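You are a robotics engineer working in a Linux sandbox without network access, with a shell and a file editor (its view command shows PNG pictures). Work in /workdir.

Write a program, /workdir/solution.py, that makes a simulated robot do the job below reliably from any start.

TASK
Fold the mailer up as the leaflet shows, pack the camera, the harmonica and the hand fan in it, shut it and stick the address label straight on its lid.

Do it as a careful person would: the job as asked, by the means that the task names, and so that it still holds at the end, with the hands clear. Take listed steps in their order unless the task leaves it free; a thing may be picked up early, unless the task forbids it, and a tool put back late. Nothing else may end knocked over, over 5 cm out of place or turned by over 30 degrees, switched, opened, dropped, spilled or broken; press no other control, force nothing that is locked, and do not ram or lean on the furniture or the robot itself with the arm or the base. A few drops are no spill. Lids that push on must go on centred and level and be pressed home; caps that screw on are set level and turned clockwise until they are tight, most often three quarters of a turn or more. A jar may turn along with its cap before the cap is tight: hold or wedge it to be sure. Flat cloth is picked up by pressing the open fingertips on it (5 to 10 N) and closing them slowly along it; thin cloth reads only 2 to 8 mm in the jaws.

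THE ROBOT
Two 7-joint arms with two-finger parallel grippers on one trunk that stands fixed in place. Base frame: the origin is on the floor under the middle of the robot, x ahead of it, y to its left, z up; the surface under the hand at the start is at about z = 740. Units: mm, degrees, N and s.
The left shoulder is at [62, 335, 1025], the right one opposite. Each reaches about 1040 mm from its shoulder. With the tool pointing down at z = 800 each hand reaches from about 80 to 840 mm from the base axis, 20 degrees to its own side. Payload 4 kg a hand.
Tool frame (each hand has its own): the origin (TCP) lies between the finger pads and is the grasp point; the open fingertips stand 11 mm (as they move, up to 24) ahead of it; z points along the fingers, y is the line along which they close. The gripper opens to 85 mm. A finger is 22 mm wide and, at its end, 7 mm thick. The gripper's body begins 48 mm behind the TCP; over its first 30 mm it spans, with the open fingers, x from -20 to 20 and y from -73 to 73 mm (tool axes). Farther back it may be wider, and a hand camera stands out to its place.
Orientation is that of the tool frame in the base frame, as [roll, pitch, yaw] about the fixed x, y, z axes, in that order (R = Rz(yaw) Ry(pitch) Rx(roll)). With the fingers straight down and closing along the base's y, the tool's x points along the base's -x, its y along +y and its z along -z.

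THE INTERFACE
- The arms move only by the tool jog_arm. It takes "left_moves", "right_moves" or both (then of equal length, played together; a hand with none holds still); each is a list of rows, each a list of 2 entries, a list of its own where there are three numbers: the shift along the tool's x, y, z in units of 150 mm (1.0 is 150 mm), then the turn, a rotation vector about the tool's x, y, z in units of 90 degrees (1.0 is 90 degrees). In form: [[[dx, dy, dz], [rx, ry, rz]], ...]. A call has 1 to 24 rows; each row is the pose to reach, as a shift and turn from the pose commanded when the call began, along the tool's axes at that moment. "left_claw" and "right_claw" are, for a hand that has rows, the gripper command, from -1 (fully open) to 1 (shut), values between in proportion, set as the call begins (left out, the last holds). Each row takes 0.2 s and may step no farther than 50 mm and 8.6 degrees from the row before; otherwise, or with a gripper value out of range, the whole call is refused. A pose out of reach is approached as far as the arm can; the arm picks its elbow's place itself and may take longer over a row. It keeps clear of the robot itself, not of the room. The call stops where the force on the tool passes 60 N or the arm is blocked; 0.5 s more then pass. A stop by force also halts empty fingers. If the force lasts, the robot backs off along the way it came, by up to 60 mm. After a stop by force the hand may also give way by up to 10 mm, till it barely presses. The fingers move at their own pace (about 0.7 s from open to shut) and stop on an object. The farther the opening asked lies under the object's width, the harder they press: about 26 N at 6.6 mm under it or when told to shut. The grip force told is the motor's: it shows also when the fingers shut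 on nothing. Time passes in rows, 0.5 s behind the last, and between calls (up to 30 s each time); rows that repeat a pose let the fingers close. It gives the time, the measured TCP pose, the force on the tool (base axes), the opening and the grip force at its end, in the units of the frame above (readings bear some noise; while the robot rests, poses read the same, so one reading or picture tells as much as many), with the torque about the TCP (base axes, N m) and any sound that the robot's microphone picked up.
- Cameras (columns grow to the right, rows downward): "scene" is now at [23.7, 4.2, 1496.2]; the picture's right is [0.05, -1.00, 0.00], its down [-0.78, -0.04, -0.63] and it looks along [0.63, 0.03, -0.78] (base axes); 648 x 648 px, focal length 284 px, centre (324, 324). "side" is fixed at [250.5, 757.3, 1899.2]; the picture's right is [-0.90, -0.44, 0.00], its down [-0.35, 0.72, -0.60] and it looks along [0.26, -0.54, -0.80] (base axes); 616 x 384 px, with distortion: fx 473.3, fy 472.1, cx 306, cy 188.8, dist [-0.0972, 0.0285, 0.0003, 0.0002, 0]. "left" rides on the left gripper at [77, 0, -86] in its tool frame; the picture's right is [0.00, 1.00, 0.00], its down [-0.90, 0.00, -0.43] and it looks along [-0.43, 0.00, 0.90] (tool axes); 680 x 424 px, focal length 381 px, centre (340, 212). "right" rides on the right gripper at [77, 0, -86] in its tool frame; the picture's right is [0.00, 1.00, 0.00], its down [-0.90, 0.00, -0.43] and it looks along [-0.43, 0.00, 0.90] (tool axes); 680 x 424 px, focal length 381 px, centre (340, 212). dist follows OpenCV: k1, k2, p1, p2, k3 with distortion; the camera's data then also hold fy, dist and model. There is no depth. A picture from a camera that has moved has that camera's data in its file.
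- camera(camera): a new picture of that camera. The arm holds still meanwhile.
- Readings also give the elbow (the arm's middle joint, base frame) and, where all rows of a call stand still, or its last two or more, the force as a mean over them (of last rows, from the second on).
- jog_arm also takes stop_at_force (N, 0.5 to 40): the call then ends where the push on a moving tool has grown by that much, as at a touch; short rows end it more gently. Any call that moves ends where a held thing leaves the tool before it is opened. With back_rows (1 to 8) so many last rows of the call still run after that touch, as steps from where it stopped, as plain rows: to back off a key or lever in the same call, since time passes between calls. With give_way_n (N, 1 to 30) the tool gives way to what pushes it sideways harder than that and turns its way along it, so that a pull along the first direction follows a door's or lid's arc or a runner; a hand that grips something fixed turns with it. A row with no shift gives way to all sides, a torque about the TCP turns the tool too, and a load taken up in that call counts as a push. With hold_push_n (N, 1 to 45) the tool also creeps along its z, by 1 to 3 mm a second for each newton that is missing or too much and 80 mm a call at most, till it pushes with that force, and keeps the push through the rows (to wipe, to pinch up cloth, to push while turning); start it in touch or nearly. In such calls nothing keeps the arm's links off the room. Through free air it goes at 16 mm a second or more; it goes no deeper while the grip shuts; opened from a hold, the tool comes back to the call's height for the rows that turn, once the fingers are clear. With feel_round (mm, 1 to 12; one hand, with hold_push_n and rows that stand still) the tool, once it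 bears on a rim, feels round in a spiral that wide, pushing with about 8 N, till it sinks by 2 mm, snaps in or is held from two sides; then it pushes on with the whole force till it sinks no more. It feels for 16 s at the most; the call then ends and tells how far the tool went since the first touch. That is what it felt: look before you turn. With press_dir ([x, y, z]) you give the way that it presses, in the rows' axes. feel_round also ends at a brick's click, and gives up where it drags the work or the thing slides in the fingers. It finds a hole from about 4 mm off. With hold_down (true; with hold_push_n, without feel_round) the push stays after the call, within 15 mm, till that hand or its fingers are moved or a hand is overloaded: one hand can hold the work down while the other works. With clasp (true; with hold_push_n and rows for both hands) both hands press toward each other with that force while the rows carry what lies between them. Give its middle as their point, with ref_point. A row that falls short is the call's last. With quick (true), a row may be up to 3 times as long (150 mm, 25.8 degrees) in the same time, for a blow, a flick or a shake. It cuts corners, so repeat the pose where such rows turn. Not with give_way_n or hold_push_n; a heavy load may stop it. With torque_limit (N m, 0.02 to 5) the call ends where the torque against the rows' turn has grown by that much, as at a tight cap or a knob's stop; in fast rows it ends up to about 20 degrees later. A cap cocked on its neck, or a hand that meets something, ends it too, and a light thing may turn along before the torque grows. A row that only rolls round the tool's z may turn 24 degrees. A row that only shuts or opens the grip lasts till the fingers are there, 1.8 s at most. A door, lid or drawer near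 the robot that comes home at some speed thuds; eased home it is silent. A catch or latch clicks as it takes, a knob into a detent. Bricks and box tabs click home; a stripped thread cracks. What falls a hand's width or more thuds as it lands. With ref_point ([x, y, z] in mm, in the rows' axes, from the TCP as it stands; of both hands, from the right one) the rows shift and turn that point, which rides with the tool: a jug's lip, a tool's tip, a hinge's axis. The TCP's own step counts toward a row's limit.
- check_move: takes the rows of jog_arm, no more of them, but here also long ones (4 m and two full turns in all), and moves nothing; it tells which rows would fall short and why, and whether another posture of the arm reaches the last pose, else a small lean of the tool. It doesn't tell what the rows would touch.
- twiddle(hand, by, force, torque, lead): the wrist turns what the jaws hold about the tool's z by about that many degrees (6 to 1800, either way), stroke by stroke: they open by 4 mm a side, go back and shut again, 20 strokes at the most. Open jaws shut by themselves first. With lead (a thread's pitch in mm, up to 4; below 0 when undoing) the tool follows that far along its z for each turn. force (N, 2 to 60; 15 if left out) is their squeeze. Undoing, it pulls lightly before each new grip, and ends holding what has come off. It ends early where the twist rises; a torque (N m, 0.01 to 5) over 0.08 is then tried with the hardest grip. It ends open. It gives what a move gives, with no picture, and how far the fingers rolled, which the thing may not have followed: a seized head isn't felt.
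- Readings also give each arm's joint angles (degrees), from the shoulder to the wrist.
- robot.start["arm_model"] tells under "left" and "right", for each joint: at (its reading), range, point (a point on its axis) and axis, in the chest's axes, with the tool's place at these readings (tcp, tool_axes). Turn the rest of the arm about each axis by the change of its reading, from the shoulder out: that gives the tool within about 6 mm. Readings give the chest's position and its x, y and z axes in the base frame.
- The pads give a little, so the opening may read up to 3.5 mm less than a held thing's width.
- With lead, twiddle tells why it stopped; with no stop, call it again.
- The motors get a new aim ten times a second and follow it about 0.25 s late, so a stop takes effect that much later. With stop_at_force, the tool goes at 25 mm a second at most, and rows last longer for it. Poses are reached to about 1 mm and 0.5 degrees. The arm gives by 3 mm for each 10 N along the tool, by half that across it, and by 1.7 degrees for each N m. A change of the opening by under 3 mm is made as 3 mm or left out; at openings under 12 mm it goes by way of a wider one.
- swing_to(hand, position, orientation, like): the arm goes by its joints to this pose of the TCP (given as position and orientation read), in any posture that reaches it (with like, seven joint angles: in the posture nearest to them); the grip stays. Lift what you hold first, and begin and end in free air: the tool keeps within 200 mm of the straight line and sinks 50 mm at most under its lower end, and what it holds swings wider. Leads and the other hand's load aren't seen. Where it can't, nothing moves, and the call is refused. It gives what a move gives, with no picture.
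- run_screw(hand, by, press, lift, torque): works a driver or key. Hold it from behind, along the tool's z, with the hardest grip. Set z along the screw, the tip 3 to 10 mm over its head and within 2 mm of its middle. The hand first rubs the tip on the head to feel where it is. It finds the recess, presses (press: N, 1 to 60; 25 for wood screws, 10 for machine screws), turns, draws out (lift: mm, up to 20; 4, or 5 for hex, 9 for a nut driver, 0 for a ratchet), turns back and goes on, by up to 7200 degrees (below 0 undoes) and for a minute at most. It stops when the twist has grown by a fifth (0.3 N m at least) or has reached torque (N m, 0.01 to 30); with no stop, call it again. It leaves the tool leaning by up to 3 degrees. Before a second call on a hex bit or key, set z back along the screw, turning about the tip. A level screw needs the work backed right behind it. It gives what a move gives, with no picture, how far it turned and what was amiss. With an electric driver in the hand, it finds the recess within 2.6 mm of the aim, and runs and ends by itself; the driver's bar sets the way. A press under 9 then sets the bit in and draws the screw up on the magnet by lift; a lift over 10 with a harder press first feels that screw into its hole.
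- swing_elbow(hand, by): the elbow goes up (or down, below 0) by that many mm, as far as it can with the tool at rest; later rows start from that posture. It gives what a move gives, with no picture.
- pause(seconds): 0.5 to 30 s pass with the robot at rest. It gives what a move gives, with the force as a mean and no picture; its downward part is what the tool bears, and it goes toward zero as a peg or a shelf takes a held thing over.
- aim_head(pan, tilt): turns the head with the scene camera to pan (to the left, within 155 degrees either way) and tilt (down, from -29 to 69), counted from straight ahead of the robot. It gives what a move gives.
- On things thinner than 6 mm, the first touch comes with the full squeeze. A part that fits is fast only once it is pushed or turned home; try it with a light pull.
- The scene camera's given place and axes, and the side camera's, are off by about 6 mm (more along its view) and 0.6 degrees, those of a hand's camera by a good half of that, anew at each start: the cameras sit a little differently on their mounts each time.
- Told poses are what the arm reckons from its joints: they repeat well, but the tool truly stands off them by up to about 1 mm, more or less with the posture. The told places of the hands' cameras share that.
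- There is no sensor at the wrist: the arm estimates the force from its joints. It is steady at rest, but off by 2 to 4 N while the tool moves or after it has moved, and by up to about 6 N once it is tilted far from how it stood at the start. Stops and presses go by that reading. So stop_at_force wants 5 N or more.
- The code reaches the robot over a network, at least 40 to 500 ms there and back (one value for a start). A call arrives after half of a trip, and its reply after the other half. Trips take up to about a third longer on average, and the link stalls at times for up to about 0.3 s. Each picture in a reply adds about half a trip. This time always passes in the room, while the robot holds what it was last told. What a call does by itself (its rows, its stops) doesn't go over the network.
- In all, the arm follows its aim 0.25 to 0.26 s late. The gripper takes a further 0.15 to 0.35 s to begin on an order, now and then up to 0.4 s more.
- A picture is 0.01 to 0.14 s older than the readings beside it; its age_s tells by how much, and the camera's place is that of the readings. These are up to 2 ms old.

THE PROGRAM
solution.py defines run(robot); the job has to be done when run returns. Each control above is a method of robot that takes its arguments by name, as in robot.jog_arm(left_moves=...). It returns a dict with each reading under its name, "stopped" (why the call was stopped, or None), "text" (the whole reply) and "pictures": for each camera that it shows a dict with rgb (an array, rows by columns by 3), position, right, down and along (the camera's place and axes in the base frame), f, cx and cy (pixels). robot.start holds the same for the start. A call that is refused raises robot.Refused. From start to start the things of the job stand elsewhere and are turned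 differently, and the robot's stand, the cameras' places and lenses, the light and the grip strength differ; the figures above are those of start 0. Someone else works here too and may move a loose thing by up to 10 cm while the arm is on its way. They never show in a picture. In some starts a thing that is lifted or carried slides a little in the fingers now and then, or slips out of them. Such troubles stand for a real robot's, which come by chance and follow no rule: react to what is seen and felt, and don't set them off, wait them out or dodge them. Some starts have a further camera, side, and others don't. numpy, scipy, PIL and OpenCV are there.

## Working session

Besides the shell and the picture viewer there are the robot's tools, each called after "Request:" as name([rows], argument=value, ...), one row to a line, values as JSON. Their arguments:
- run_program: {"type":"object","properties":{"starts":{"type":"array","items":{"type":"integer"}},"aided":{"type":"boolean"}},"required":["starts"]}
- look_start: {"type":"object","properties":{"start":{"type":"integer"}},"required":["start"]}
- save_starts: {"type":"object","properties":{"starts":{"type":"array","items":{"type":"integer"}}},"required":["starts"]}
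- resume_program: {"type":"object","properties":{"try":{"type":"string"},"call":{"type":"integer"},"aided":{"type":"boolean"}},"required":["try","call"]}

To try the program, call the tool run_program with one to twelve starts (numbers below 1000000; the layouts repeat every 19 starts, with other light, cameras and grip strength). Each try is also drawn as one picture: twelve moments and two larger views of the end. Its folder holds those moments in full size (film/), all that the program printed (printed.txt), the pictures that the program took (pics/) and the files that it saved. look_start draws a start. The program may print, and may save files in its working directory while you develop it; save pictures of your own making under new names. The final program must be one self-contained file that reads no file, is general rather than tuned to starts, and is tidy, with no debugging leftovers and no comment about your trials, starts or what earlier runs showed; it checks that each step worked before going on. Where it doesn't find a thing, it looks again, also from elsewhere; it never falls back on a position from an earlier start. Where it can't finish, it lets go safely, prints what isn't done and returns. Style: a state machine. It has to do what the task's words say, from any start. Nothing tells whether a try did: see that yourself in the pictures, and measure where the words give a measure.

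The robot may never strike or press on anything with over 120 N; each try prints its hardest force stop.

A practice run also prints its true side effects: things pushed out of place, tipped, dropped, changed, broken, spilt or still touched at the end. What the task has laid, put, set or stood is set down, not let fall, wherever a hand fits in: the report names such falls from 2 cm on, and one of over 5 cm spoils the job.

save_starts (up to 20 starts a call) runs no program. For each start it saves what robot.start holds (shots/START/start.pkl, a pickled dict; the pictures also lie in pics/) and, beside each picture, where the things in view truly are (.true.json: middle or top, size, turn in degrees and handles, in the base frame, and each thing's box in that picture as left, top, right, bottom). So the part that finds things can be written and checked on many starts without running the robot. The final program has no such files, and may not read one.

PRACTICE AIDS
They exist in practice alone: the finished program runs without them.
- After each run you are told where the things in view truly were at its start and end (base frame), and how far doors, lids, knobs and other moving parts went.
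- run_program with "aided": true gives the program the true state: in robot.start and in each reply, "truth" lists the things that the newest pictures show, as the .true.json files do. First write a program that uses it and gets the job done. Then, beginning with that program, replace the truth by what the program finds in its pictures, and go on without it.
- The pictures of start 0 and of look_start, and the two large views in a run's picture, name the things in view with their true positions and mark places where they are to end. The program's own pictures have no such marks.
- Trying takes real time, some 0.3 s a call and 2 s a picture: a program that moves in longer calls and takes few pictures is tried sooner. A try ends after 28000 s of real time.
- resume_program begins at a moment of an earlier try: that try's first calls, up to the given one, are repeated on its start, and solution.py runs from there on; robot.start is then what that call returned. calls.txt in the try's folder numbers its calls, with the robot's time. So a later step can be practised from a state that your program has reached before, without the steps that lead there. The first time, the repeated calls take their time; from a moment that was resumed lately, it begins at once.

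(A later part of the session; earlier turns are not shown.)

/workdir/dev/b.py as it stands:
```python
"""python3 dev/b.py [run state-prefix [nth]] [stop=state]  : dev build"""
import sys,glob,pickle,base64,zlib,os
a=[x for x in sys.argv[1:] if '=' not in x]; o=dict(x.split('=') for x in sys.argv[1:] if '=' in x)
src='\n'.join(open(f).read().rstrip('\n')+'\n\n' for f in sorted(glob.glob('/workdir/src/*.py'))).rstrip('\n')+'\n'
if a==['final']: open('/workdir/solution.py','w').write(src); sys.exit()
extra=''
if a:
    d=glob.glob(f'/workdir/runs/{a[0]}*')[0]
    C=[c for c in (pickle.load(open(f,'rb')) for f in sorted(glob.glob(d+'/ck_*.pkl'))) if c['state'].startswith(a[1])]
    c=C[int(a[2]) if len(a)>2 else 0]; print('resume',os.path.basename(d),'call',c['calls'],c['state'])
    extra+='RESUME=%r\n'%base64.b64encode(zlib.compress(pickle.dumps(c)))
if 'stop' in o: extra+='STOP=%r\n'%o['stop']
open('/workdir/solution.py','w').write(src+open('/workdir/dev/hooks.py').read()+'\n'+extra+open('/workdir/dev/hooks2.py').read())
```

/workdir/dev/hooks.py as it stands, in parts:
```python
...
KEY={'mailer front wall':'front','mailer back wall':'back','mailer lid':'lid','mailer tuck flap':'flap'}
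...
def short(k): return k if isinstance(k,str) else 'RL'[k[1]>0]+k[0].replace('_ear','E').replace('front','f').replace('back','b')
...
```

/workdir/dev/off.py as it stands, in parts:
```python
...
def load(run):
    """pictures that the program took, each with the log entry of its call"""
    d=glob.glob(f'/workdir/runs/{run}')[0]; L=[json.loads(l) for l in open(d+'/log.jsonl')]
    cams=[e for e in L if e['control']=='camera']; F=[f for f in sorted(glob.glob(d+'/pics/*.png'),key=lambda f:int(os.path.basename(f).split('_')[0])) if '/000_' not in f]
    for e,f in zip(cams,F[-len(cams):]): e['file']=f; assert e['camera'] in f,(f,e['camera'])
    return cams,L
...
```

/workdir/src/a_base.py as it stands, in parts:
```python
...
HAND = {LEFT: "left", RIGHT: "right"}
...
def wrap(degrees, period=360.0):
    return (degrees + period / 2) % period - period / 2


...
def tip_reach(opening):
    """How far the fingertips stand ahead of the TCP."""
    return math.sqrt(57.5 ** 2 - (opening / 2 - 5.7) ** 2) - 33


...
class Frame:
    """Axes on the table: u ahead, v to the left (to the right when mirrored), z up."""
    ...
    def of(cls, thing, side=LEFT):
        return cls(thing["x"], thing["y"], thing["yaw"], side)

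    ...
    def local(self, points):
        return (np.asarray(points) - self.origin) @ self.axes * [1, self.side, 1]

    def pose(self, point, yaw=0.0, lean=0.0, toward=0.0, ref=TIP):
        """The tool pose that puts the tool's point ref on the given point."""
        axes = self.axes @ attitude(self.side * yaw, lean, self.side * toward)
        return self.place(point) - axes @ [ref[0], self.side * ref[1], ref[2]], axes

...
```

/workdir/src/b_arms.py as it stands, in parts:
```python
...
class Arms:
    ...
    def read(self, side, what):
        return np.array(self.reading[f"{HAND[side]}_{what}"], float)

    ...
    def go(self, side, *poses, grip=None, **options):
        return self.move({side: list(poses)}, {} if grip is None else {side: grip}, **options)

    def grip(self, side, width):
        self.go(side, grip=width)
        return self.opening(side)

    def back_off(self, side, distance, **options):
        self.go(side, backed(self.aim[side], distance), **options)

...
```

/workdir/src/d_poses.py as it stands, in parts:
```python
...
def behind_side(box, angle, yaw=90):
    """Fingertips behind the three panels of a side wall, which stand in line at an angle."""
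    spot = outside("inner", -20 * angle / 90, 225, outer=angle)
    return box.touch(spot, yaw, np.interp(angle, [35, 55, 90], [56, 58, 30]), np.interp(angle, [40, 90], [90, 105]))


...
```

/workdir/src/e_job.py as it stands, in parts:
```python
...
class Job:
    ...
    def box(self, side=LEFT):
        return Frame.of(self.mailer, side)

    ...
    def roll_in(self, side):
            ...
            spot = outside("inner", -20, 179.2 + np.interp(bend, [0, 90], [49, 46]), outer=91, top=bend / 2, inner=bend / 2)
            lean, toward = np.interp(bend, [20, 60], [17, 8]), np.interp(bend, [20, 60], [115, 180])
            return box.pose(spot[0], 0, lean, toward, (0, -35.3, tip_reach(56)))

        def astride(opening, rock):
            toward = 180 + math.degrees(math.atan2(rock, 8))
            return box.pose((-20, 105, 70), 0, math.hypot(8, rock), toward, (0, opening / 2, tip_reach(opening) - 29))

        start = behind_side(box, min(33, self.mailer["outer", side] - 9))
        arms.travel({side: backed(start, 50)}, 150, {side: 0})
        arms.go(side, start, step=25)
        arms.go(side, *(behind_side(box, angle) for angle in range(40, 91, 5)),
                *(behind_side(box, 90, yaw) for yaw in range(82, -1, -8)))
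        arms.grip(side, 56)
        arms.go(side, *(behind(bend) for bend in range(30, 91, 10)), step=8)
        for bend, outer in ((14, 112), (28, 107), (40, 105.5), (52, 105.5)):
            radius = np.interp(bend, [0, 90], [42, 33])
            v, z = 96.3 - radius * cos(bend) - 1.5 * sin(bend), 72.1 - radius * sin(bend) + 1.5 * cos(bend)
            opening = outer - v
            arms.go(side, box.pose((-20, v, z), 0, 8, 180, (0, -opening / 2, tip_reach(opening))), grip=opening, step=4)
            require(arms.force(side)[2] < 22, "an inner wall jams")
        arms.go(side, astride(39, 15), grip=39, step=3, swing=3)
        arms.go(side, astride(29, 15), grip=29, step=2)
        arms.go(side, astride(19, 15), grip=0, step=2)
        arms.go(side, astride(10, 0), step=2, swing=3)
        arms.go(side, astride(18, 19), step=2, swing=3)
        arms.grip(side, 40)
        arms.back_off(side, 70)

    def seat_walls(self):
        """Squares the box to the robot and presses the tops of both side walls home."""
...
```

View /workdir/runs/061_start18/film.png

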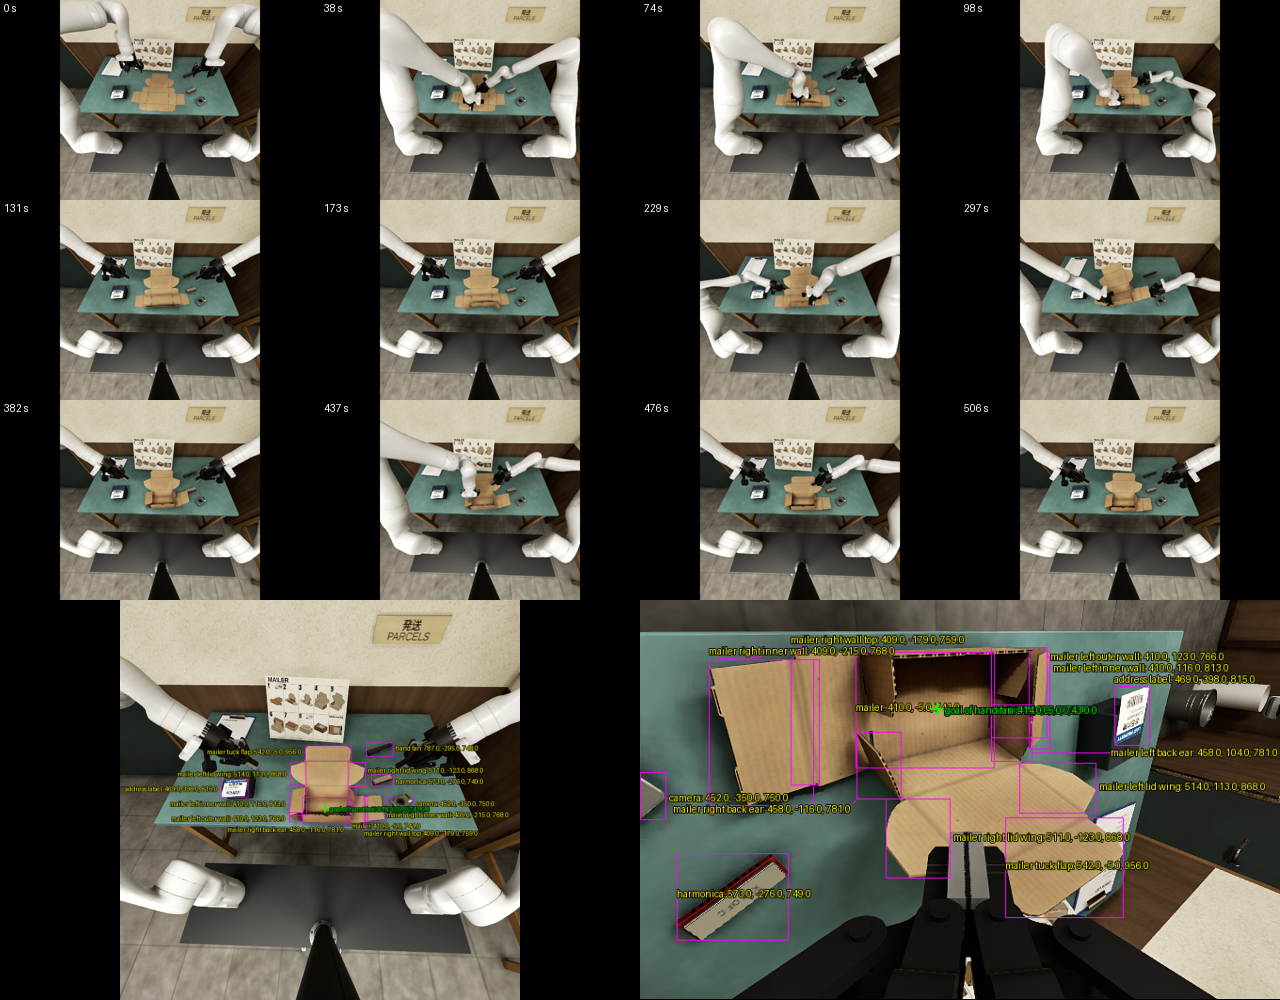

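```bash
cd /workdir && cat > dev/lg.py <<'E'
"""python3 dev/lg.py run from to : log in the mailer's frame"""
import sys,json,glob,pickle
MOCK=1
for f in ('a_base','b_arms'): exec(open(f'/workdir/src/{f}.py').read())
exec(open('/workdir/dev/hooks.py').read())
d=glob.glob(f'/workdir/runs/{sys.argv[1]}*')[0]; a,b=int(sys.argv[2]),int(sys.argv[3]); want=sys.argv[4].split(',') if len(sys.argv)>4 else None
m=None; prev={}
for l in open(d+'/log.jsonl'):
    e=json.loads(l)
    if e['control']=='look': m={(k if isinstance(k,str) else tuple(k)):v for k,v in e['after']}; continue
    if m is None and e['n']>=a:
        m=[c['job']['mailer'] for c in (pickle.load(open(f,'rb')) for f in sorted(glob.glob(d+'/ck_*.pkl'))) if c['calls']<e['n']][-1]
    o=[]
    for s,h in HAND.items():
        p=np.array(e[h+'_position']); R=Rotation.from_euler('xyz',e[h+'_orientation'],degrees=True).as_matrix(); w=e[h+'_grip_width']; f=np.array(e[h+'_contact_force'])
        if m and (h not in prev or np.abs(prev[h]-np.r_[p,w,f]).max()>1.5):
            B=Frame.of(m); o.append('%s(%.0f %.0f %.0f) w%.1f f(%.0f %.0f %.0f)'%(h[0].upper(),*B.local(p+R[:,2]*tip_reach(min(w,85))),w,*(f@B.axes)))
        prev[h]=np.r_[p,w,f]
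    if not a<=e['n']<=b or e['control']=='camera': continue
    T={t['name']:t for t in e.get('truth',[])}
    if 'mailer' in T and m: o.append('M(%.0f %.0f %.0f %.0f)'%(*Frame.of(m).local(T['mailer']['centre']),wrap(T['mailer']['yaw']+90-m['yaw'])))
    o+=['%s=%.0f'%(short(KEY[n]),t['now']) for n,t in T.items() if n in KEY and (not want or short(KEY[n]) in want)]
    o+=['%s(%.0f %.0f %.0f %.0f)'%(n,*Frame.of(m).local(t['centre']),wrap(t['yaw']-m['yaw'])) for n,t in T.items() if want and n in want and n not in KEY]
    print(e['n'],e['control'][:3],*o,*e['heard'],e['stopped'] or '',*e['short'])
    if e['n']>=b: break
E
python3 dev/lg.py 061 152 186 back,front,Louter,Ltop,Linner,LbE,LfE; cat dev/s2.py | head -60
```

```text
def hold_front(a,box,s,theta=90,lean=15):
    H=box.mirrored(s); v=55-(lean-15)*.3
    a.travel({s:pinch_front(H,v,theta,-10,lean)},110,{s:40}); a.move({s:[pinch_front(H,v,theta,27,lean)]},step=15); a.grip({s:0})
    a.move({s:[pinch_front(H,v,90,27,lean)]},step=12,swing=5)
def let_go(a,s,W=45):
    a.grip({s:W}); a.move({s:[a.backed(s,70)]})
def ears(a,F,thb):
    s=F.side
    back=lambda e,gap=0:F.touch(outside('back_ear',100,144,back=thb-np.interp(e,[0,40],[0,6]),back_ear=e),0,55,np.interp(e,[60,150],[88,112]),gap)
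    front=lambda e:F.touch(outside('front_ear',-102,144,front=90,front_ear=e),0,15,90)
    p=back(0,18); pre=(p[0]-45*p[1][:,2],p[1])
    a.travel({s:pre},150,{s:0}); a.move({s:[p]},step=20)
    a.move({s:[back(e) for e in range(0,151,10)]}); a.picture('scene'); tr(a,'back ear 150'); assert ang(a,'left back ear' if s>0 else 'right back ear',120)>100
    a.move({s:[back(e) for e in range(138,50,-12)]+[back(54,25)]})
    a.travel({s:front(-60)},100)
    a.move({s:[front(e) for e in range(-50,171,11)]}); a.note(a.robot.pause(seconds=2))
    a.move({s:[front(e) for e in range(160,60,-10)]}); a.move({s:[a.shifted(s,[0,0,70])]}); a.picture(HAND[s])
def behind_side(F,t,yaw=90,U=-20):
    return F.touch(outside('inner',U*t/90,225,outer=t),yaw,np.interp(t,[35,55,90],[56,58,30]),np.interp(t,[40,90],[90,105]))
def raise_side(a,F,pivot):
    s=F.side; g=a.aim[-s]; H=F.mirrored(-s)
    roll=np.degrees(np.arcsin(118/(pivot+247))); end=(pivot+247)*cos(roll)-pivot
    rolls=[rolled(H,g,pivot,roll*k) for k in (.25,.5,.75,1)]
    a.travel({s:F.pose((0,end+50,140),90,55,90)},150,{s:0}); a.move({-s:rolls},step=15,swing=4)
    a.move({s:[F.pose((0,end+22,76),90,55,90),F.pose((0,end-22,60),90,55,90)]},step=20); a.picture('scene'); tr(a,'under')
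    a.move({-s:rolls[-2::-1]+[g],s:[behind_side(F,35)]},step=8,swing=3)
    a.move({s:[behind_side(F,t) for t in range(40,91,5)]}); a.note(a.robot.pause(seconds=1)); tr(a,'90')
    a.move({s:[behind_side(F,t) for t in range(82,33,-8)]}); a.move({s:[a.backed(s,60)]}); tr(a,'raised')
def pinch_lid(H,depth=26,**angles):
    d=np.array([cos(55),sin(55),0]); tip=np.array([254,90,1.5])-depth*d
    p,b,c=folded('lid',[tip,tip+d,tip+[d[1],-d[0],0]],angles)
    return H.pinch(p,b-p,c-p)
def hold_lid(a,H,thb):
    s=H.side
    a.travel({s:pinch_lid(H,-25,back=thb)},200,{s:60}); a.move({s:[pinch_lid(H,back=thb)]},step=15); a.grip({s:0})
    def held(th,sink=0):
        p,R=pinch_lid(H,back=th,lid=min(0,82-th)); return p-[0,0,sink],R
    a.move({s:[held(th) for th in np.linspace(thb,95,7)]}); a.picture('scene'); tr(a,f'lid up {a.opening(s)}')
    for sink in range(4,13,2):
        a.move({s:[held(95,sink)]})
        if a.force(s)[2]>18: break
    a.move({s:[held(101,sink)]},step=3)
    tr(a,f'pressed {sink}')
def roll_in(a,F):
    s=F.side; U=-20
    p=behind_side(F,33); a.travel({s:(p[0]-50*p[1][:,2],p[1])},150,{s:0}); a.move({s:[p]},step=25)
    a.move({s:[behind_side(F,t) for t in range(40,91,5)]+[behind_side(F,90,y) for y in range(82,-1,-8)]}); a.picture('scene'); tr(a,'90')
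    def over(b,W=56):
        spot,n=outside('inner',U,179.2+np.interp(b,[0,90],[49,46]),outer=91,top=b/2,inner=b/2)
        return F.pose(spot,0,np.interp(b,[20,60],[17,8]),np.interp(b,[20,60],[115,180]),(0,-W/2-7.3,tip_reach(W)))
    a.grip({s:56})
    a.move({s:[over(b) for b in range(30,91,10)]},step=8)
    for b,out in ((14,112),(28,107),(40,105.5),(52,105.5)):
        r=np.interp(b,[0,90],[42,33]); v=96.3-r*cos(b)-1.5*sin(b); z=70.6-r*sin(b)+1.5*cos(b); W=out-v
        a.move({s:[F.pose((U,v,z+1.5),0,8,180,(0,-W/2,tip_reach(W)))]},{s:W},step=4)
        if a.force(s)[2]>20: tr(a,b); raise Trouble('jam')
    def at(W,al):
        return F.pose((U,105,70),0,math.hypot(8,al),180+math.degrees(math.atan2(al,8)),(0,W/2,tip_reach(W)-29))
    a.move({s:[at(39,15)]},{s:39},step=3,swing=3); a.move({s:[at(29,15)]},{s:29},step=2)
    a.move({s:[at(19,15)]},{s:0},step=2); tr(a,f'shut {a.opening(s)}')Traceback (most recent call last):
  File "/workdir/dev/lg.py", line 15, in <module>
    p=np.array(e[h+'_position']); R=Rotation.from_euler('xyz',e[h+'_orientation'],degrees=True).as_matrix(); w=e[h+'_grip_width']; f=np.array(e[h+'_contact_force'])
               ~^^^^^^^^^^^^^^^
KeyError: 'left_position'
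```

```bash
cd /workdir && python3 - <<'E'
s=open('dev/lg.py').read()
s=s.replace("m=None; prev={}","m=None; prev={}; R_={}").replace("    o=[]\n","    o=[]; R_.update(e); e={**R_,'truth':e.get('truth',[])}\n    if 'left_position' not in e or 'right_position' not in e: continue\n")
open('dev/lg.py','w').write(s)
E
python3 dev/lg.py 061 152 186 back,front,Louter,Ltop,Linner,LbE,LfE; sed -n 60,80p dev/s2.py; cat dev/r_full.py
```

```text
152 jog R(134 -126 203) w60.1 f(-2 -4 0) M(-0 -3 2 -0) LfE=94 front=90 Louter=41 Ltop=1 LbE=69 Linner=1 back=63 
153 jog R(157 -114 186) w60.1 f(-1 -2 2) M(-0 -3 2 -0) LfE=94 front=90 Louter=41 Ltop=1 LbE=69 Linner=1 back=63 
154 jog R(144 -73 160) w60.1 f(-1 -3 0) M(-0 -3 2 -0) LfE=94 front=90 Louter=41 Ltop=1 LbE=69 Linner=1 
155 jog R(143 -69 158) w3.2 f(-1 -2 1) M(-0 -3 2 -0) LfE=94 front=90 Louter=41 Ltop=1 LbE=69 Linner=1 
156 jog L(-66 55 42) w2.8 f(-4 2 -1) R(76 -69 176) w3.2 f(3 -4 1) M(-3 -3 2 -1) LfE=94 front=91 Louter=34 LbE=80 Ltop=1 Linner=1 back=87 
157 jog R(76 -69 176) w3.2 f(2 -5 7) M(-3 -3 1 -1) LfE=94 front=91 Louter=34 LbE=80 Ltop=1 Linner=1 back=87 
158 jog R(76 -69 176) w3.2 f(3 -5 10) M(-3 -3 1 -1) LfE=94 front=91 Louter=34 LbE=80 Ltop=1 Linner=1 back=87 
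159 jog L(-66 55 42) w2.8 f(-4 3 -0) R(76 -69 176) w3.2 f(3 -6 13) M(-3 -3 1 -1) LfE=94 front=91 Louter=34 LbE=81 Ltop=1 Linner=1 back=87 
160 jog R(76 -69 176) w3.2 f(3 -6 16) M(-3 -3 2 -1) LfE=94 front=91 Louter=34 LbE=81 Ltop=1 Linner=1 back=87 
161 jog R(77 -69 176) w3.2 f(3 -6 20) M(-3 -3 2 -1) LfE=94 front=91 Louter=34 LbE=81 Ltop=1 Linner=1 back=87 
162 jog R(71 -69 176) w3.2 f(3 -5 22) M(-3 -3 2 -1) LfE=94 front=91 Louter=32 LbE=86 Ltop=1 back=90 Linner=1 
163 jog L(-64 55 45) w44.8 f(-1 -0 -0) M(-3 -3 2 -1) LfE=94 front=91 Louter=32 LbE=86 Ltop=1 back=90 Linner=1 
164 jog L(-65 74 112) w44.8 f(-0 1 -0) M(-3 -3 2 -1) LfE=94 front=91 Louter=32 Ltop=1 LbE=86 Linner=1 
165 jog L(-6 217 301) w0.0 f(-2 1 -3) M(-4 -3 2 -1) back=90 
168 jog L(-7 258 74) w0.0 f(-2 2 -0) M(-1 -2 2 -1) Linner=1 Ltop=1 Louter=32 back=91 
169 jog L(-4 223 51) w0.0 f(-1 12 16) R(74 -68 176) w3.2 f(3 -3 22) M(-1 -2 2 -1) Linner=1 Ltop=1 Louter=32 LbE=86 LfE=94 
170 jog L(-20 111 124) w0.0 f(-1 3 -1) M(-2 -3 2 0) Linner=3 Ltop=4 Louter=85 LfE=94 LbE=89 front=91 
171 jog L(-21 114 128) w56.0 f(-1 2 -1) M(-2 -3 2 0) Linner=6 Ltop=7 Louter=90 LfE=94 LbE=90 front=91 
172 jog L(-20 86 77) w56.4 f(-1 1 4) M(-2 -3 1 0) Ltop=69 Linner=17 LfE=94 Louter=90 LbE=90 front=91 back=91 
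173 jog L(-20 85 65) w56.4 f(-1 2 4) M(-2 -3 1 0) Ltop=71 Linner=33 LfE=94 Louter=90 LbE=90 front=91 back=91 
174 jog L(-21 84 56) w46.8 f(-0 1 3) M(-2 -3 1 0) Ltop=72 Linner=47 LfE=94 Louter=90 LbE=90 front=91 back=91 
175 jog L(-20 85 50) w40.0 f(-1 -2 3) M(-2 -3 1 0) Ltop=80 Linner=50 LfE=94 Louter=88 LbE=90 front=91 back=91 
176 jog L(-20 88 45) w33.6 f(-2 -2 2) M(-2 -3 1 0) Ltop=80 Linner=61 LfE=90 Louter=88 LbE=90 front=91 back=91 
177 jog L(-16 94 38) w39.6 f(-1 -0 2) M(-2 -2 1 0) Ltop=78 Linner=76 Louter=88 LfE=90 LbE=90 front=91 back=91 
178 jog L(-16 96 38) w29.3 f(-0 -4 -2) M(-2 -2 2 0) Ltop=76 Linner=88 Louter=89 LfE=90 LbE=90 front=91 back=91 
179 jog L(-16 100 40) w15.5 f(0 -3 -1) M(-2 -2 2 0) Ltop=63 Linner=117 Louter=90 LfE=90 LbE=90 front=91 back=91 
180 jog L(-16 99 40) w9.2 f(1 -3 -5) M(-4 -1 2 0) Ltop=60 Linner=120 Louter=90 LfE=90 LbE=90 front=90 back=91 
181 jog L(-16 103 42) w17.6 f(-1 -3 0) M(-3 -1 2 -1) Ltop=69 Linner=111 Louter=90 LfE=90 LbE=90 front=90 back=91 
182 jog L(-17 105 42) w40.0 f(-0 -1 -0) R(72 -66 175) w3.2 f(1 -1 22) M(-3 -0 2 -1) Ltop=66 Linner=99 Louter=89 LfE=90 LbE=90 front=90 back=91 
183 jog L(-26 83 107) w40.0 f(-1 1 -0) M(-4 -1 2 0) Linner=66 LfE=90 Ltop=44 Louter=51 LbE=88 front=90 back=91 
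184 jog L(-8 216 300) w0.0 f(-2 0 -1) M(-5 -1 2 0) back=91 front=90 
    a.move({s:[at(19,15)]},{s:0},step=2); tr(a,f'shut {a.opening(s)}')
    a.move({s:[at(10,0)]},step=2,swing=3)
    a.move({s:[at(18,19)]},step=2,swing=3); tr(a,f'al19 {a.opening(s)}')
    a.grip({s:40}); a.move({s:[a.backed(s,70)]}); a.picture(HAND[s]); tr(a,'up')
def run(robot):
    a=Arms(robot); box=true_box(a); home(a)
    front_wall(a,box)
    C=Frame(470,36,0)
    place(a,C); back_wall(a,C); C=locate(a); overbend(a,C)
    park(a,h=200); C=locate(a); tr(a,'parked')
    thb=back_angle(a,C); assert thb>55
    hold_front(a,C,-1); ears(a,C,thb); raise_side(a,C,247)
    park(a,[1]); let_go(a,-1); park(a,[-1]); C=locate(a); tr(a,'swap')
    hold_front(a,C,1); ears(a,C.mirrored(-1),thb); raise_side(a,C.mirrored(-1),104)
    hold_lid(a,C.mirrored(-1),thb-4); let_go(a,1)
    roll_in(a,C)
    hold_front(a,C,1,lean=38)
    H=C.mirrored(-1); a.move({-1:[pinch_lid(H,back=90,lid=l) for l in (-20,-27,-34,-41,-34,-26,-20)]}); let_go(a,-1,60); tr(a,'lid back')
    roll_in(a,H)
    let_go(a,1); park(a,h=200); locate(a); tr(a,'end')
```

```bash
cd /workdir && grep -l "click" runs/*/printed.txt | tail -12; for f in $(grep -l "al19" runs/*/printed.txt | tail -4); do echo $f; grep -E -B1 -A1 "^ *(shut|al19|up)|click" $f | cut -c1-260 | head -24; done; cat dev/dbg.py | head -40
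```

```text
runs/035_start18/printed.txt
runs/040_start18/printed.txt


# ---- development helpers
SH={'mailer ':'','left ':'L','right ':'R','front ':'f','back ':'b','inner wall':'in','outer wall':'out','wall top':'top','lid wing':'wing','tuck flap':'tuck'}
def truth(a): return {t['name']:t for t in a.reading.get('truth',[])}
def tr(a,tag='',joints=False):
    o=[]
    for n,t in truth(a).items():
        if n=='mailer': o.append(f"M{[int(c) for c in t['centre']]}y{t['yaw']+90:.0f}t{t['tilt']}".replace(' ',''))
        elif 'now' in t:
            for k,v in SH.items(): n=n.replace(k,v)
            if abs(t['now'])>1.6: o.append(f"{n}={t['now']:.0f}")
    L=a.reading
    f=lambda s:str([int(round(x)) for x in a.force(s)]).replace(' ','')
    ex=[]
    for s in HAND:
        e=np.linalg.norm(a.pose(s)[0]-a.aim[s][0]); r=np.degrees(Rotation.from_matrix(a.pose(s)[1].T@a.aim[s][1]).magnitude())
        if e>3+0.5*np.linalg.norm(a.force(s)) or r>3: ex.append(f'{HAND[s]} OFF {e:.0f}mm {r:.0f}deg')
        q=a.read(s,'joint angles'); m=np.minimum(q-[-175,-126,-175,2,-175,-117,-175],[175,126,175,145,175,117,175]-q)
        if joints or m.min()<6: ex.append(HAND[s][0]+str([int(x) for x in q]).replace(' ',''))
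    if L['stopped']: ex.append('STOP '+L['stopped'][:100])
    print(tag,f"t{L['t']:.0f}",' '.join(sorted(o)),'FL'+f(1),'FR'+f(-1),*ex,*[l for l in L['text'].split('\n') if 'sound' in l or 'heard' in l or 'click' in l])
CENT={'mailer':(0,0),'mailer back wall':(98.6,0),'mailer front wall':(-98.1,0),'mailer lid':(195.4,0),'mailer tuck flap':(288.6,0)}
for sd,sg in (('left',1),('right',-1)):
    for n,(u,v) in {'back ear':(97.2,128.9),'front ear':(-97.2,128.9),'inner wall':(0,213.2),'lid wing':(196,118.4),'outer wall':(0,137.9),'wall top':(0,175.9)}.items(): CENT[f'mailer {sd} {n}']=(u,sg*v)
def true_box(a):
    T=truth(a)
    flat=[t for n,t in T.items() if n in CENT and t['centre'][2]<742.5]
    if len(flat)<3: m=T['mailer']; return Frame(m['centre'][0],m['centre'][1],m['yaw']+90)
    A=np.array([CENT[t['name']] for t in flat],float); c=np.array([t['centre'][:2] for t in flat],float)
    za=(A-A.mean(0))@[1,1j]; zc=(c-c.mean(0))@[1,1j]; w=(zc*za.conj()).sum(); w/=abs(w)
    o=c.mean(0)@[1,1j]-w*(A.mean(0)@[1,1j])
    return Frame(o.real,o.imag,np.degrees(np.angle(w)))
def ang(a,name,default=None):
    t=truth(a).get('mailer '+name); return t['now'] if t else default
WORLD=Frame(0,0,0)
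def home(a):
    for s in (-1,1):
        if a.read(s,'joint angles')[6]<0:
            p,_=WORLD.mirrored(s).pose((480,230,270))
```

```bash
cd /workdir && for f in $(grep -l "Lin=\|Rin=" runs/0[3-5]*/printed.txt); do echo == $f; grep -E "[LR]in=(9|8|1)[0-9]+" $f | cut -c1-230 | head -12; done 2>/dev/null | tail -90
```

```text
al0 9.2 t252 Lbear=90 Lfear=90 Lin=120 Lout=90 Ltop=60 Lwing=-6 M[474,36,742]y4t0 Rwing=4 fwall=91 lid=10 FL[0,-2,-2] FR[-1,0,2]
al8 12.0 t253 Lbear=90 Lfear=90 Lin=111 Lout=90 Ltop=69 Lwing=-6 M[474,36,743]y5t1 Rwing=4 fwall=91 lid=10 FL[0,-1,0] FR[0,-4,1]
al16 16.4 t255 Lbear=90 Lfear=90 Lin=100 Lout=90 Ltop=80 Lwing=-6 M[475,36,743]y5t1 Rwing=4 fwall=91 lid=10 FL[-2,1,4] FR[0,-3,0] heard: click, click
al0 9.2 t257 Lbear=90 Lfear=90 Lin=112 Lout=90 Ltop=68 Lwing=-6 M[474,36,743]y4t1 Rwing=4 fwall=91 lid=10 FL[-1,-1,-1] FR[-2,-3,4]
open t259 Lbear=89 Lfear=90 Lin=84 Lout=88 Ltop=67 Lwing=-6 M[474,36,742]y4t0 Rwing=4 fwall=91 lid=10 FL[-1,-2,-1] FR[-2,-1,3]
== runs/036_start18/printed.txt
== runs/038_start18/printed.txt
down t173 Lfear=94 Lin=12 Lout=2 Ltop=44 M[473,53,752]y8t4 Rfear=-42 Rout=2 bwall=73 fwall=92 FL[-3,3,-1] FR[0,-1,7]
under t231 Lfear=94 Ltop=28 M[467,73,748]y8t6 Rbear=72 Rfear=95 Rin=16 Rout=6 Rtop=19 fwall=84 FL[-3,6,-4] FR[2,-7,2]
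== runs/039_start18/printed.txt
shut 18.8 t278 Lbear=90 Lfear=90 Lin=115 Lout=90 Ltop=60 M[458,44,742]y3t0 Rwing=2 fwall=91 lid=-5 FL[0,0,2] FR[1,-2,9]
al16 15.5 t282 Lbear=90 Lfear=90 Lin=119 Lout=90 Ltop=61 M[458,44,742]y3t0 Rwing=2 fwall=91 lid=-6 FL[-1,2,2] FR[-1,-2,8]
al25 19.6 t284 Lbear=90 Lfear=90 Lin=119 Lout=90 Ltop=61 M[458,44,741]y3t0 Rwing=2 fwall=91 lid=-7 FL[-2,1,5] FR[0,-2,8]
40 t320 Lfear=90 Lin=69 Lout=39 Ltop=35 M[468,45,741]y3t0 Rbear=91 Rfear=97 Rin=98 Rout=90 Rtop=9 fwall=90 FL[-2,1,5] FR[-5,-1,29]
== runs/040_start18/printed.txt
shut 15.5 t282 Lbear=90 Lfear=90 Lin=112 Lout=90 Ltop=68 M[464,45,741]y3t0 Rwing=2 fwall=91 lid=-8 FL[-1,1,2] FR[2,-5,22]
al16 16.0 t286 Lbear=90 Lfear=90 Lin=100 Lout=90 Ltop=80 M[464,45,742]y3t0 Rwing=2 fwall=91 lid=-8 FL[-3,2,1] FR[3,-6,23] heard: click, click
al25 20.4 t287 Lbear=90 Lfear=90 Lin=100 Lout=90 Ltop=80 M[464,45,741]y3t0 Rwing=2 fwall=91 lid=-8 FL[-4,0,6] FR[3,-5,22]
up t290 Lbear=90 Lfear=90 Lin=101 Lout=90 Ltop=78 M[464,45,742]y3t0 Rwing=2 fwall=91 lid=-8 FL[-1,1,-1] FR[2,-5,22]
lid back t303 Lbear=90 Lfear=90 Lin=101 Lout=90 Ltop=78 M[469,45,742]y3t0 Rfear=95 Rwing=5 bwall=87 fwall=90 FL[-2,0,-1] FR[-1,-2,0]
90 t313 Lbear=90 Lfear=90 Lin=101 Lout=90 Ltop=78 M[468,45,742]y3t0 Rin=4 Rout=86 Rtop=4 Rwing=5 fwall=90 FL[-1,2,-1] FR[-1,-3,2]
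shut 19.2 t329 Lfear=90 Lin=101 Lout=90 Ltop=78 M[469,44,742]y3t0 Rbear=90 Rfear=91 Rin=103 Rout=90 Rtop=71 fwall=90 FL[0,0,1] FR[-2,3,4]
al16 15.5 t333 Lfear=90 Lin=101 Lout=90 Ltop=78 M[469,45,742]y3t1 Rbear=90 Rfear=90 Rin=100 Rout=90 Rtop=80 fwall=90 FL[-1,0,0] FR[-1,3,4] heard: click, click
al25 20.4 t334 Lfear=90 Lin=101 Lout=90 Ltop=78 M[469,45,742]y3t0 Rbear=90 Rfear=90 Rin=100 Rout=90 Rtop=81 fwall=90 FL[0,-2,1] FR[-2,1,7]
== runs/041_start18/printed.txt
seated t347 M[468,45,741]y3t0 Rbear=90 Rfear=90 Rin=92 Rout=90 Rtop=88 Rwing=5 bwall=89 fwall=90 lid=-12 FL[-2,1,-2] FR[-4,-1,20]
after t348 M[468,45,741]y3t0 Rbear=90 Rfear=90 Rin=92 Rout=90 Rtop=88 Rwing=5 bwall=89 fwall=90 lid=-12 FL[-2,1,-2] FR[0,1,0]
== runs/042_start18/printed.txt
seated t347 Lin=101 Ltop=78 M[468,45,741]y3t0 Rfear=90 Rin=92 Rout=90 Rtop=89 bwall=89 fwall=90 lid=-12 FL[-2,0,-1] FR[-4,0,23]
after t348 Lin=101 Ltop=78 M[468,45,741]y3t0 Rfear=90 Rin=91 Rout=90 Rtop=88 bwall=89 fwall=90 lid=-12 FL[-2,0,-1] FR[0,0,-1] right OFF 4mm 2deg
seated t358 Lfear=90 Lin=97 Lout=90 Ltop=83 M[468,45,741]y3t0 Rtop=88 bwall=89 fwall=90 lid=-12 FL[-5,2,17] FR[-1,0,1]
after t359 Lfear=90 Lin=97 Lout=90 Ltop=83 M[468,45,741]y3t0 Rtop=88 bwall=89 fwall=90 lid=-12 FL[-1,0,-2] FR[-1,-1,1]
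camera 0.0 0 t376 Lfear=90 Lin=97 Lout=90 Ltop=83 M[468,45,741]y3t0 Rfear=90 Rin=91 Rout=90 bwall=89 fwall=90 lid=-12 FL[0,1,0] FR[-3,0,3]
harmonica 28.0 0 t394 Lfear=90 Lin=97 Lout=90 M[473,45,741]y7t0 Rfear=90 Rin=91 Rout=90 Rtop=88 bwall=89 fwall=90 lid=-12 FL[0,1,-1] FR[-1,0,2]
hand fan 20.0 6 t411 Lfear=90 Lin=90 Lout=90 Ltop=90 M[504,42,741]y27t0 Rfear=90 Rin=91 Rtop=88 bwall=89 fwall=90 lid=-12 FL[0,0,-2] FR[3,2,14]
packed -11.900000000000006 t419 Lfear=90 Lin=90 Lout=90 Ltop=90 M[503,42,741]y27t0 Rfear=90 Rtop=88 lid=-12 FL[0,0,-1] FR[-1,0,2]
flap held 2.8 2 t430 Lfear=90 Lin=90 Lout=90 Ltop=89 M[501,41,741]y27t0 Rtop=88 Rwing=7 bwall=91 lid=-3 tuck=2 FL[-3,3,10] FR[0,1,0]
== runs/043_start18/printed.txt
seated t347 Lin=101 Ltop=78 M[468,45,741]y3t0 Rfear=90 Rin=89 Rout=90 Rtop=91 bwall=89 fwall=90 lid=-12 FL[-2,0,-1] FR[-5,-1,27]
after t349 Lin=101 Ltop=78 M[468,45,741]y3t0 Rfear=90 Rin=89 Rout=90 Rtop=90 bwall=89 fwall=90 lid=-12 FL[-2,0,-1] FR[0,2,0]
seated t359 Lfear=90 Lin=93 Lout=90 Ltop=87 M[468,45,741]y3t0 Rtop=90 bwall=89 fwall=90 lid=-12 FL[-4,2,20] FR[0,0,0]
after t360 Lfear=90 Lin=93 Lout=90 Ltop=86 M[468,45,741]y3t0 Rtop=90 bwall=89 fwall=90 lid=-12 FL[-1,-1,-1] FR[-1,0,0]
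camera 54.0 0 t382 Lfear=90 Lin=93 Lout=90 Ltop=86 M[468,45,741]y3t0 Rin=89 Rout=90 Rtop=90 bwall=89 fwall=90 lid=-12 FL[0,0,-2] FR[0,0,1]
harmonica 28.0 0 t404 Lfear=90 Lin=93 Lout=90 Ltop=86 M[468,45,741]y3t0 Rin=89 Rout=90 Rtop=90 bwall=89 fwall=90 lid=-12 FL[-1,0,-2] FR[-1,1,4]
hand fan 20.0 6 t425 Lfear=90 Lin=93 Lout=90 Ltop=86 M[468,45,741]y3t0 Rin=89 Rout=90 Rtop=90 bwall=89 fwall=90 lid=-12 FL[-2,0,-2] FR[-1,2,1]
packed -11.900000000000006 t433 Lfear=90 Lin=93 Lout=90 Ltop=86 M[468,45,741]y3t0 Rtop=90 Rwing=5 lid=-12 FL[-1,0,-1] FR[-1,0,2]
flap held 3.2 2 t444 Lfear=90 Lin=93 Lout=90 Ltop=86 M[468,44,741]y3t0 Rtop=90 Rwing=5 bwall=91 lid=-2 FL[0,2,9] FR[0,0,0]
wing 170 t455 Ltop=86 M[467,44,741]y3t0 Rbear=90 Rin=89 Rtop=90 Rwing=168 bwall=91 fwall=90 lid=-2 tuck=2 FL[2,1,8] FR[-3,-3,0]
wing t459 Lin=93 Ltop=86 M[467,44,741]y3t0 Rbear=90 Rin=89 Rtop=90 Rwing=95 bwall=91 lid=-2 FL[1,2,9] FR[0,-3,0]
flap held 2.8 1 t477 Ltop=86 M[467,44,741]y3t0 Rbear=90 Rin=89 Rtop=90 Rwing=95 bwall=91 fwall=90 lid=-2 FL[0,0,-1] FR[0,-2,9]
== runs/044_start18/printed.txt
on flap t518 Lin=93 Lout=90 Ltop=86 Lwing=95 M[480,46,741]y3t0 Rin=89 Rtop=90 Rwing=95 bwall=91 lid=-8 tuck=44 FL[-2,2,-1] FR[1,1,1]
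1 t521 Lin=93 Lout=90 Ltop=86 Lwing=95 M[480,46,741]y3t0 Rin=89 Rtop=90 Rwing=95 bwall=91 lid=26 tuck=65 FL[-2,2,-1] FR[-1,-1,4]
stop t523 Lin=93 Lout=90 Ltop=86 Lwing=95 M[480,46,741]y3t0 Rin=89 Rtop=90 Rwing=95 bwall=91 lid=25 tuck=66 FL[2,-1,-2] FR[-1,-1,4]
2 t526 Lfear=90 Lin=94 Lout=90 Ltop=86 Lwing=95 M[481,46,741]y3t0 Rfear=90 Rin=89 Rtop=90 bwall=90 fwall=90 lid=61 tuck=72 FL[5,0,-1] FR[-8,-2,5]
3 t528 Lfear=90 Lin=94 Lout=90 Ltop=86 Lwing=95 M[482,46,741]y4t0 Rfear=90 Rin=89 Rtop=90 bwall=90 fwall=90 lid=83 tuck=62 FL[4,0,-1] FR[-6,-2,2] right OFF 7mm 1deg
released t529 Lfear=90 Lin=94 Lout=90 Ltop=86 Lwing=95 M[480,45,741]y4t0 Rfear=90 Rin=89 Rtop=90 bwall=91 fwall=90 lid=81 tuck=48 FL[0,1,0] FR[0,-2,1]
shut t536 Lfear=90 Lin=94 Lout=90 Ltop=86 Lwing=95 M[479,45,741]y4t0 Rfear=90 Rin=89 Rtop=90 bwall=91 fwall=90 lid=88 tuck=26 FL[-1,0,-2] FR[-2,-4,17]
free t538 Lin=94 Lout=90 Ltop=86 Lwing=95 M[480,45,741]y4t0 Rfear=90 Rin=89 Rout=90 Rtop=90 bwall=91 fwall=90 lid=51 tuck=34 FL[-4,1,0] FR[0,-1,0]
end t543 Lfear=90 Lin=94 Lout=90 Ltop=86 Lwing=95 M[480,45,741]y4t0 Rfear=90 Rout=90 Rtop=90 lid=51 tuck=34 FL[-2,1,-1] FR[0,0,0]
== runs/045_start18/printed.txt
1 t516 Ltop=86 Lwing=95 M[481,46,741]y2t0 Rfear=90 Rin=89 Rout=90 Rtop=90 Rwing=95 fwall=90 lid=42 tuck=66 FL[-3,-1,0] FR[-1,1,4]
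L on t521 Lin=93 Lout=90 Ltop=86 Lwing=95 M[481,46,741]y2t0 Rtop=90 Rwing=95 bwall=91 fwall=90 lid=44 tuck=62 FL[1,-1,1] FR[-3,-1,4]
R off t522 Lin=93 Lout=90 Ltop=86 Lwing=95 M[480,46,741]y2t0 Rtop=90 Rwing=95 bwall=91 fwall=90 lid=44 tuck=44 FL[0,-1,1] FR[0,0,2]
flap in t526 Lin=93 Lout=90 Ltop=86 Lwing=95 M[507,50,741]y6t0 Rtop=90 Rwing=95 bwall=91 fwall=90 lid=56 tuck=72 FL[-1,-1,-1] FR[-4,-3,1]
both t529 Lin=93 Lout=90 Ltop=86 Lwing=95 M[509,50,741]y7t0 Rtop=90 Rwing=95 bwall=91 fwall=90 lid=70 tuck=62 FL[-1,1,0] FR[-2,-2,2]
74 t530 Lin=93 Lout=90 Ltop=86 Lwing=95 M[509,50,741]y7t0 Rtop=90 Rwing=95 bwall=91 fwall=90 lid=76 tuck=46 FL[0,-1,0] FR[-1,-2,0]
R off t532 Lin=93 Lout=90 Ltop=86 Lwing=95 M[509,50,741]y7t0 Rtop=90 Rwing=95 bwall=91 fwall=90 lid=76 tuck=44 FL[0,-1,1] FR[1,-2,-1]
shut t534 Lin=93 Lout=90 Ltop=86 Lwing=95 M[509,50,741]y7t0 Rtop=90 Rwing=95 bwall=91 fwall=90 lid=87 tuck=38 FL[-2,2,8] FR[1,-2,-1]
free t536 Lin=93 Lout=90 Ltop=86 Lwing=95 M[509,50,741]y7t0 Rtop=90 Rwing=95 bwall=91 fwall=90 lid=79 tuck=38 FL[-1,1,-1] FR[1,-2,-1]
pressed t539 Lin=93 Lout=90 Ltop=86 Lwing=95 M[510,50,741]y7t0 Rfear=90 Rtop=90 Rwing=95 fwall=90 lid=87 tuck=38 FL[-1,1,6] FR[0,-1,-1]
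free t545 Lin=93 Lout=90 Ltop=86 Lwing=95 M[510,50,741]y7t0 Rfear=90 Rtop=90 Rwing=95 fwall=90 lid=58 tuck=39 FL[-1,1,0] FR[0,-1,-1]
end t552 Lin=93 Lout=90 Ltop=86 Lwing=95 M[510,50,741]y7t0 Rfear=90 Rtop=90 Rwing=95 lid=52 tuck=39 FL[0,1,0] FR[-1,1,1] r[22,14,41,97,170,-72,-3]
== runs/046_start18/printed.txt
1 t521 Lin=93 Lout=90 Ltop=86 Lwing=95 M[481,46,741]y3t0 Rin=89 Rtop=90 Rwing=95 bwall=91 lid=26 tuck=58 FL[-2,0,-1] FR[0,1,3]
stop t523 Lin=93 Lout=90 Ltop=86 Lwing=95 M[480,46,742]y3t0 Rin=89 Rtop=90 Rwing=95 bwall=91 lid=25 tuck=59 FL[1,-2,-1] FR[0,1,3]
45,95 t525 Lin=93 Lout=90 Ltop=86 Lwing=95 M[480,46,741]y3t0 Rtop=90 Rwing=95 bwall=91 fwall=90 lid=46 tuck=92 FL[0,-2,0] FR[-4,-1,4]
52,115 t528 Lin=93 Lout=90 Ltop=86 Lwing=95 M[480,46,741]y3t0 Rtop=90 Rwing=95 bwall=91 fwall=90 lid=52 tuck=113 FL[0,-2,0] FR[-4,0,4]
64,110 t529 Lin=93 Ltop=86 Lwing=95 M[480,46,741]y3t0 Rin=89 Rtop=90 Rwing=95 bwall=91 fwall=90 lid=62 tuck=109 FL[0,-2,0] FR[0,0,2]
76 t530 Lin=93 Ltop=86 Lwing=95 M[480,46,741]y3t0 Rin=89 Rtop=90 Rwing=95 bwall=91 fwall=89 lid=70 tuck=103 FL[0,-1,0] FR[-2,0,6]
== runs/047_start18/printed.txt
1 t521 Lin=93 Lout=90 Ltop=86 Lwing=95 M[480,46,741]y3t0 Rin=89 Rtop=90 Rwing=95 bwall=91 lid=27 tuck=56 FL[-2,0,-1] FR[0,1,3]
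stop t523 Lin=93 Lout=90 Ltop=86 Lwing=95 M[479,46,741]y2t0 Rin=89 Rtop=90 Rwing=95 bwall=91 lid=26 tuck=57 FL[-1,-2,-1] FR[0,0,3]
45,95 t525 Lin=93 Lout=90 Ltop=86 Lwing=95 M[479,46,741]y2t0 Rtop=90 Rwing=95 bwall=91 fwall=90 lid=47 tuck=90 FL[-1,-1,-1] FR[-4,-1,4]
52,115 t528 Lin=93 Lout=90 Ltop=86 Lwing=95 M[480,46,741]y3t0 Rtop=90 Rwing=95 bwall=91 fwall=90 lid=53 tuck=113 FL[0,-2,-1] FR[-5,0,4]
64,110 t529 Lin=93 Ltop=86 Lwing=95 M[480,46,741]y3t0 Rin=89 Rtop=90 Rwing=95 bwall=91 fwall=90 lid=64 tuck=108 FL[1,-2,0] FR[-1,1,2]
76 t530 Lin=93 Ltop=86 Lwing=95 M[480,46,741]y3t0 Rin=89 Rtop=90 Rwing=95 bwall=91 fwall=89 lid=70 tuck=103 FL[1,-2,-1] FR[-1,3,7]
shut t534 Ltop=86 Lwing=95 M[473,45,741]y2t0 Rfear=90 Rin=89 Rtop=90 Rwing=95 bwall=91 fwall=89 lid=89 tuck=90 FL[-2,-1,0] FR[-1,0,5]
free t540 Ltop=86 Lwing=95 M[473,45,741]y2t0 Rfear=90 Rin=89 Rtop=90 Rwing=95 bwall=91 fwall=89 lid=89 tuck=90 FL[-2,0,-1] FR[0,1,1]
end t546 Lin=93 Lout=90 Ltop=86 Lwing=95 M[473,45,741]y2t0 Rfear=90 Rin=89 Rout=90 Rtop=90 lid=89 FL[0,1,-1] FR[-1,2,0]
```

```bash
cd /workdir && python3 - <<'E'
s=open('src/e_job.py').read()
old=s[s.index("        def astride(opening, rock):"):s.index("        start = behind_side(box, min(33")]
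new='''        def astride(opening, rock, depth):
            toward = 180 + math.degrees(math.atan2(rock, 8))
            return box.pose((-20, 105, 70), 0, math.hypot(8, rock), toward, (0, opening / 2, tip_reach(opening) - depth))

'''
s=s.replace(old,new)
old=s[s.index("        arms.go(side, astride(39, 15), grip=39"):s.index("        arms.grip(side, 40)\n        arms.back_off(side, 70)\n\n    def seat_walls")]
new='''        arms.go(side, astride(33, 12, 22), step=3, swing=3)
        arms.go(side, astride(25, 12, 24), grip=25, step=1)
        for k in np.linspace(0.2, 1, 5):
            arms.go(side, astride(25, 12 + 14 * k, 24 + 10 * k), step=1.5, swing=1.5)
'''
s=s.replace(old,new)
open('src/e_job.py','w').write(s)
E
python3 dev/dry.py 18 460,10,5 | head -20; python3 dev/b.py 061 "lock the left" "stop=pack the camera"
```

```text
   raise the front wall : right body low 0, hands 20
   raise the back wall : left wrist straight 2, left body low 6
   set the front wall upright : left wrist straight 0, left body low 5, hands 18
   fold the left ears in : left wrist straight 1
   raise the right wall : left wrist straight 5
   lock the right wall : left wrist straight 1, hands 16
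   press the walls home : left wrist straight 0
   fold the right wing : right wrist straight 0
   fold the left wing : left wrist straight 3
   fold the tuck flap : right wrist straight 1, right near 246, right ik [4] 3
t 587.6999999999992
raise the back wall [[-4, 131], [34, 193], [28, 261], [-13, 300], [-49, 272], [-22, 154]]
fold the left ears in [[132, 298], [92, 298], [-11, 245], [-122, 139], [35, 130], [119, 140], [147, 205]]
raise the left wall [[-1, 307], [-27, 290], [-40, 259], [-18, 196], [7, 204], [32, 260]]
lock the left wall [[10, 292], [-26, 291], [-39, 261], [-27, 133], [-5, 132], [25, 261]]
resume 061_start18 call 151 lock the left wall
```

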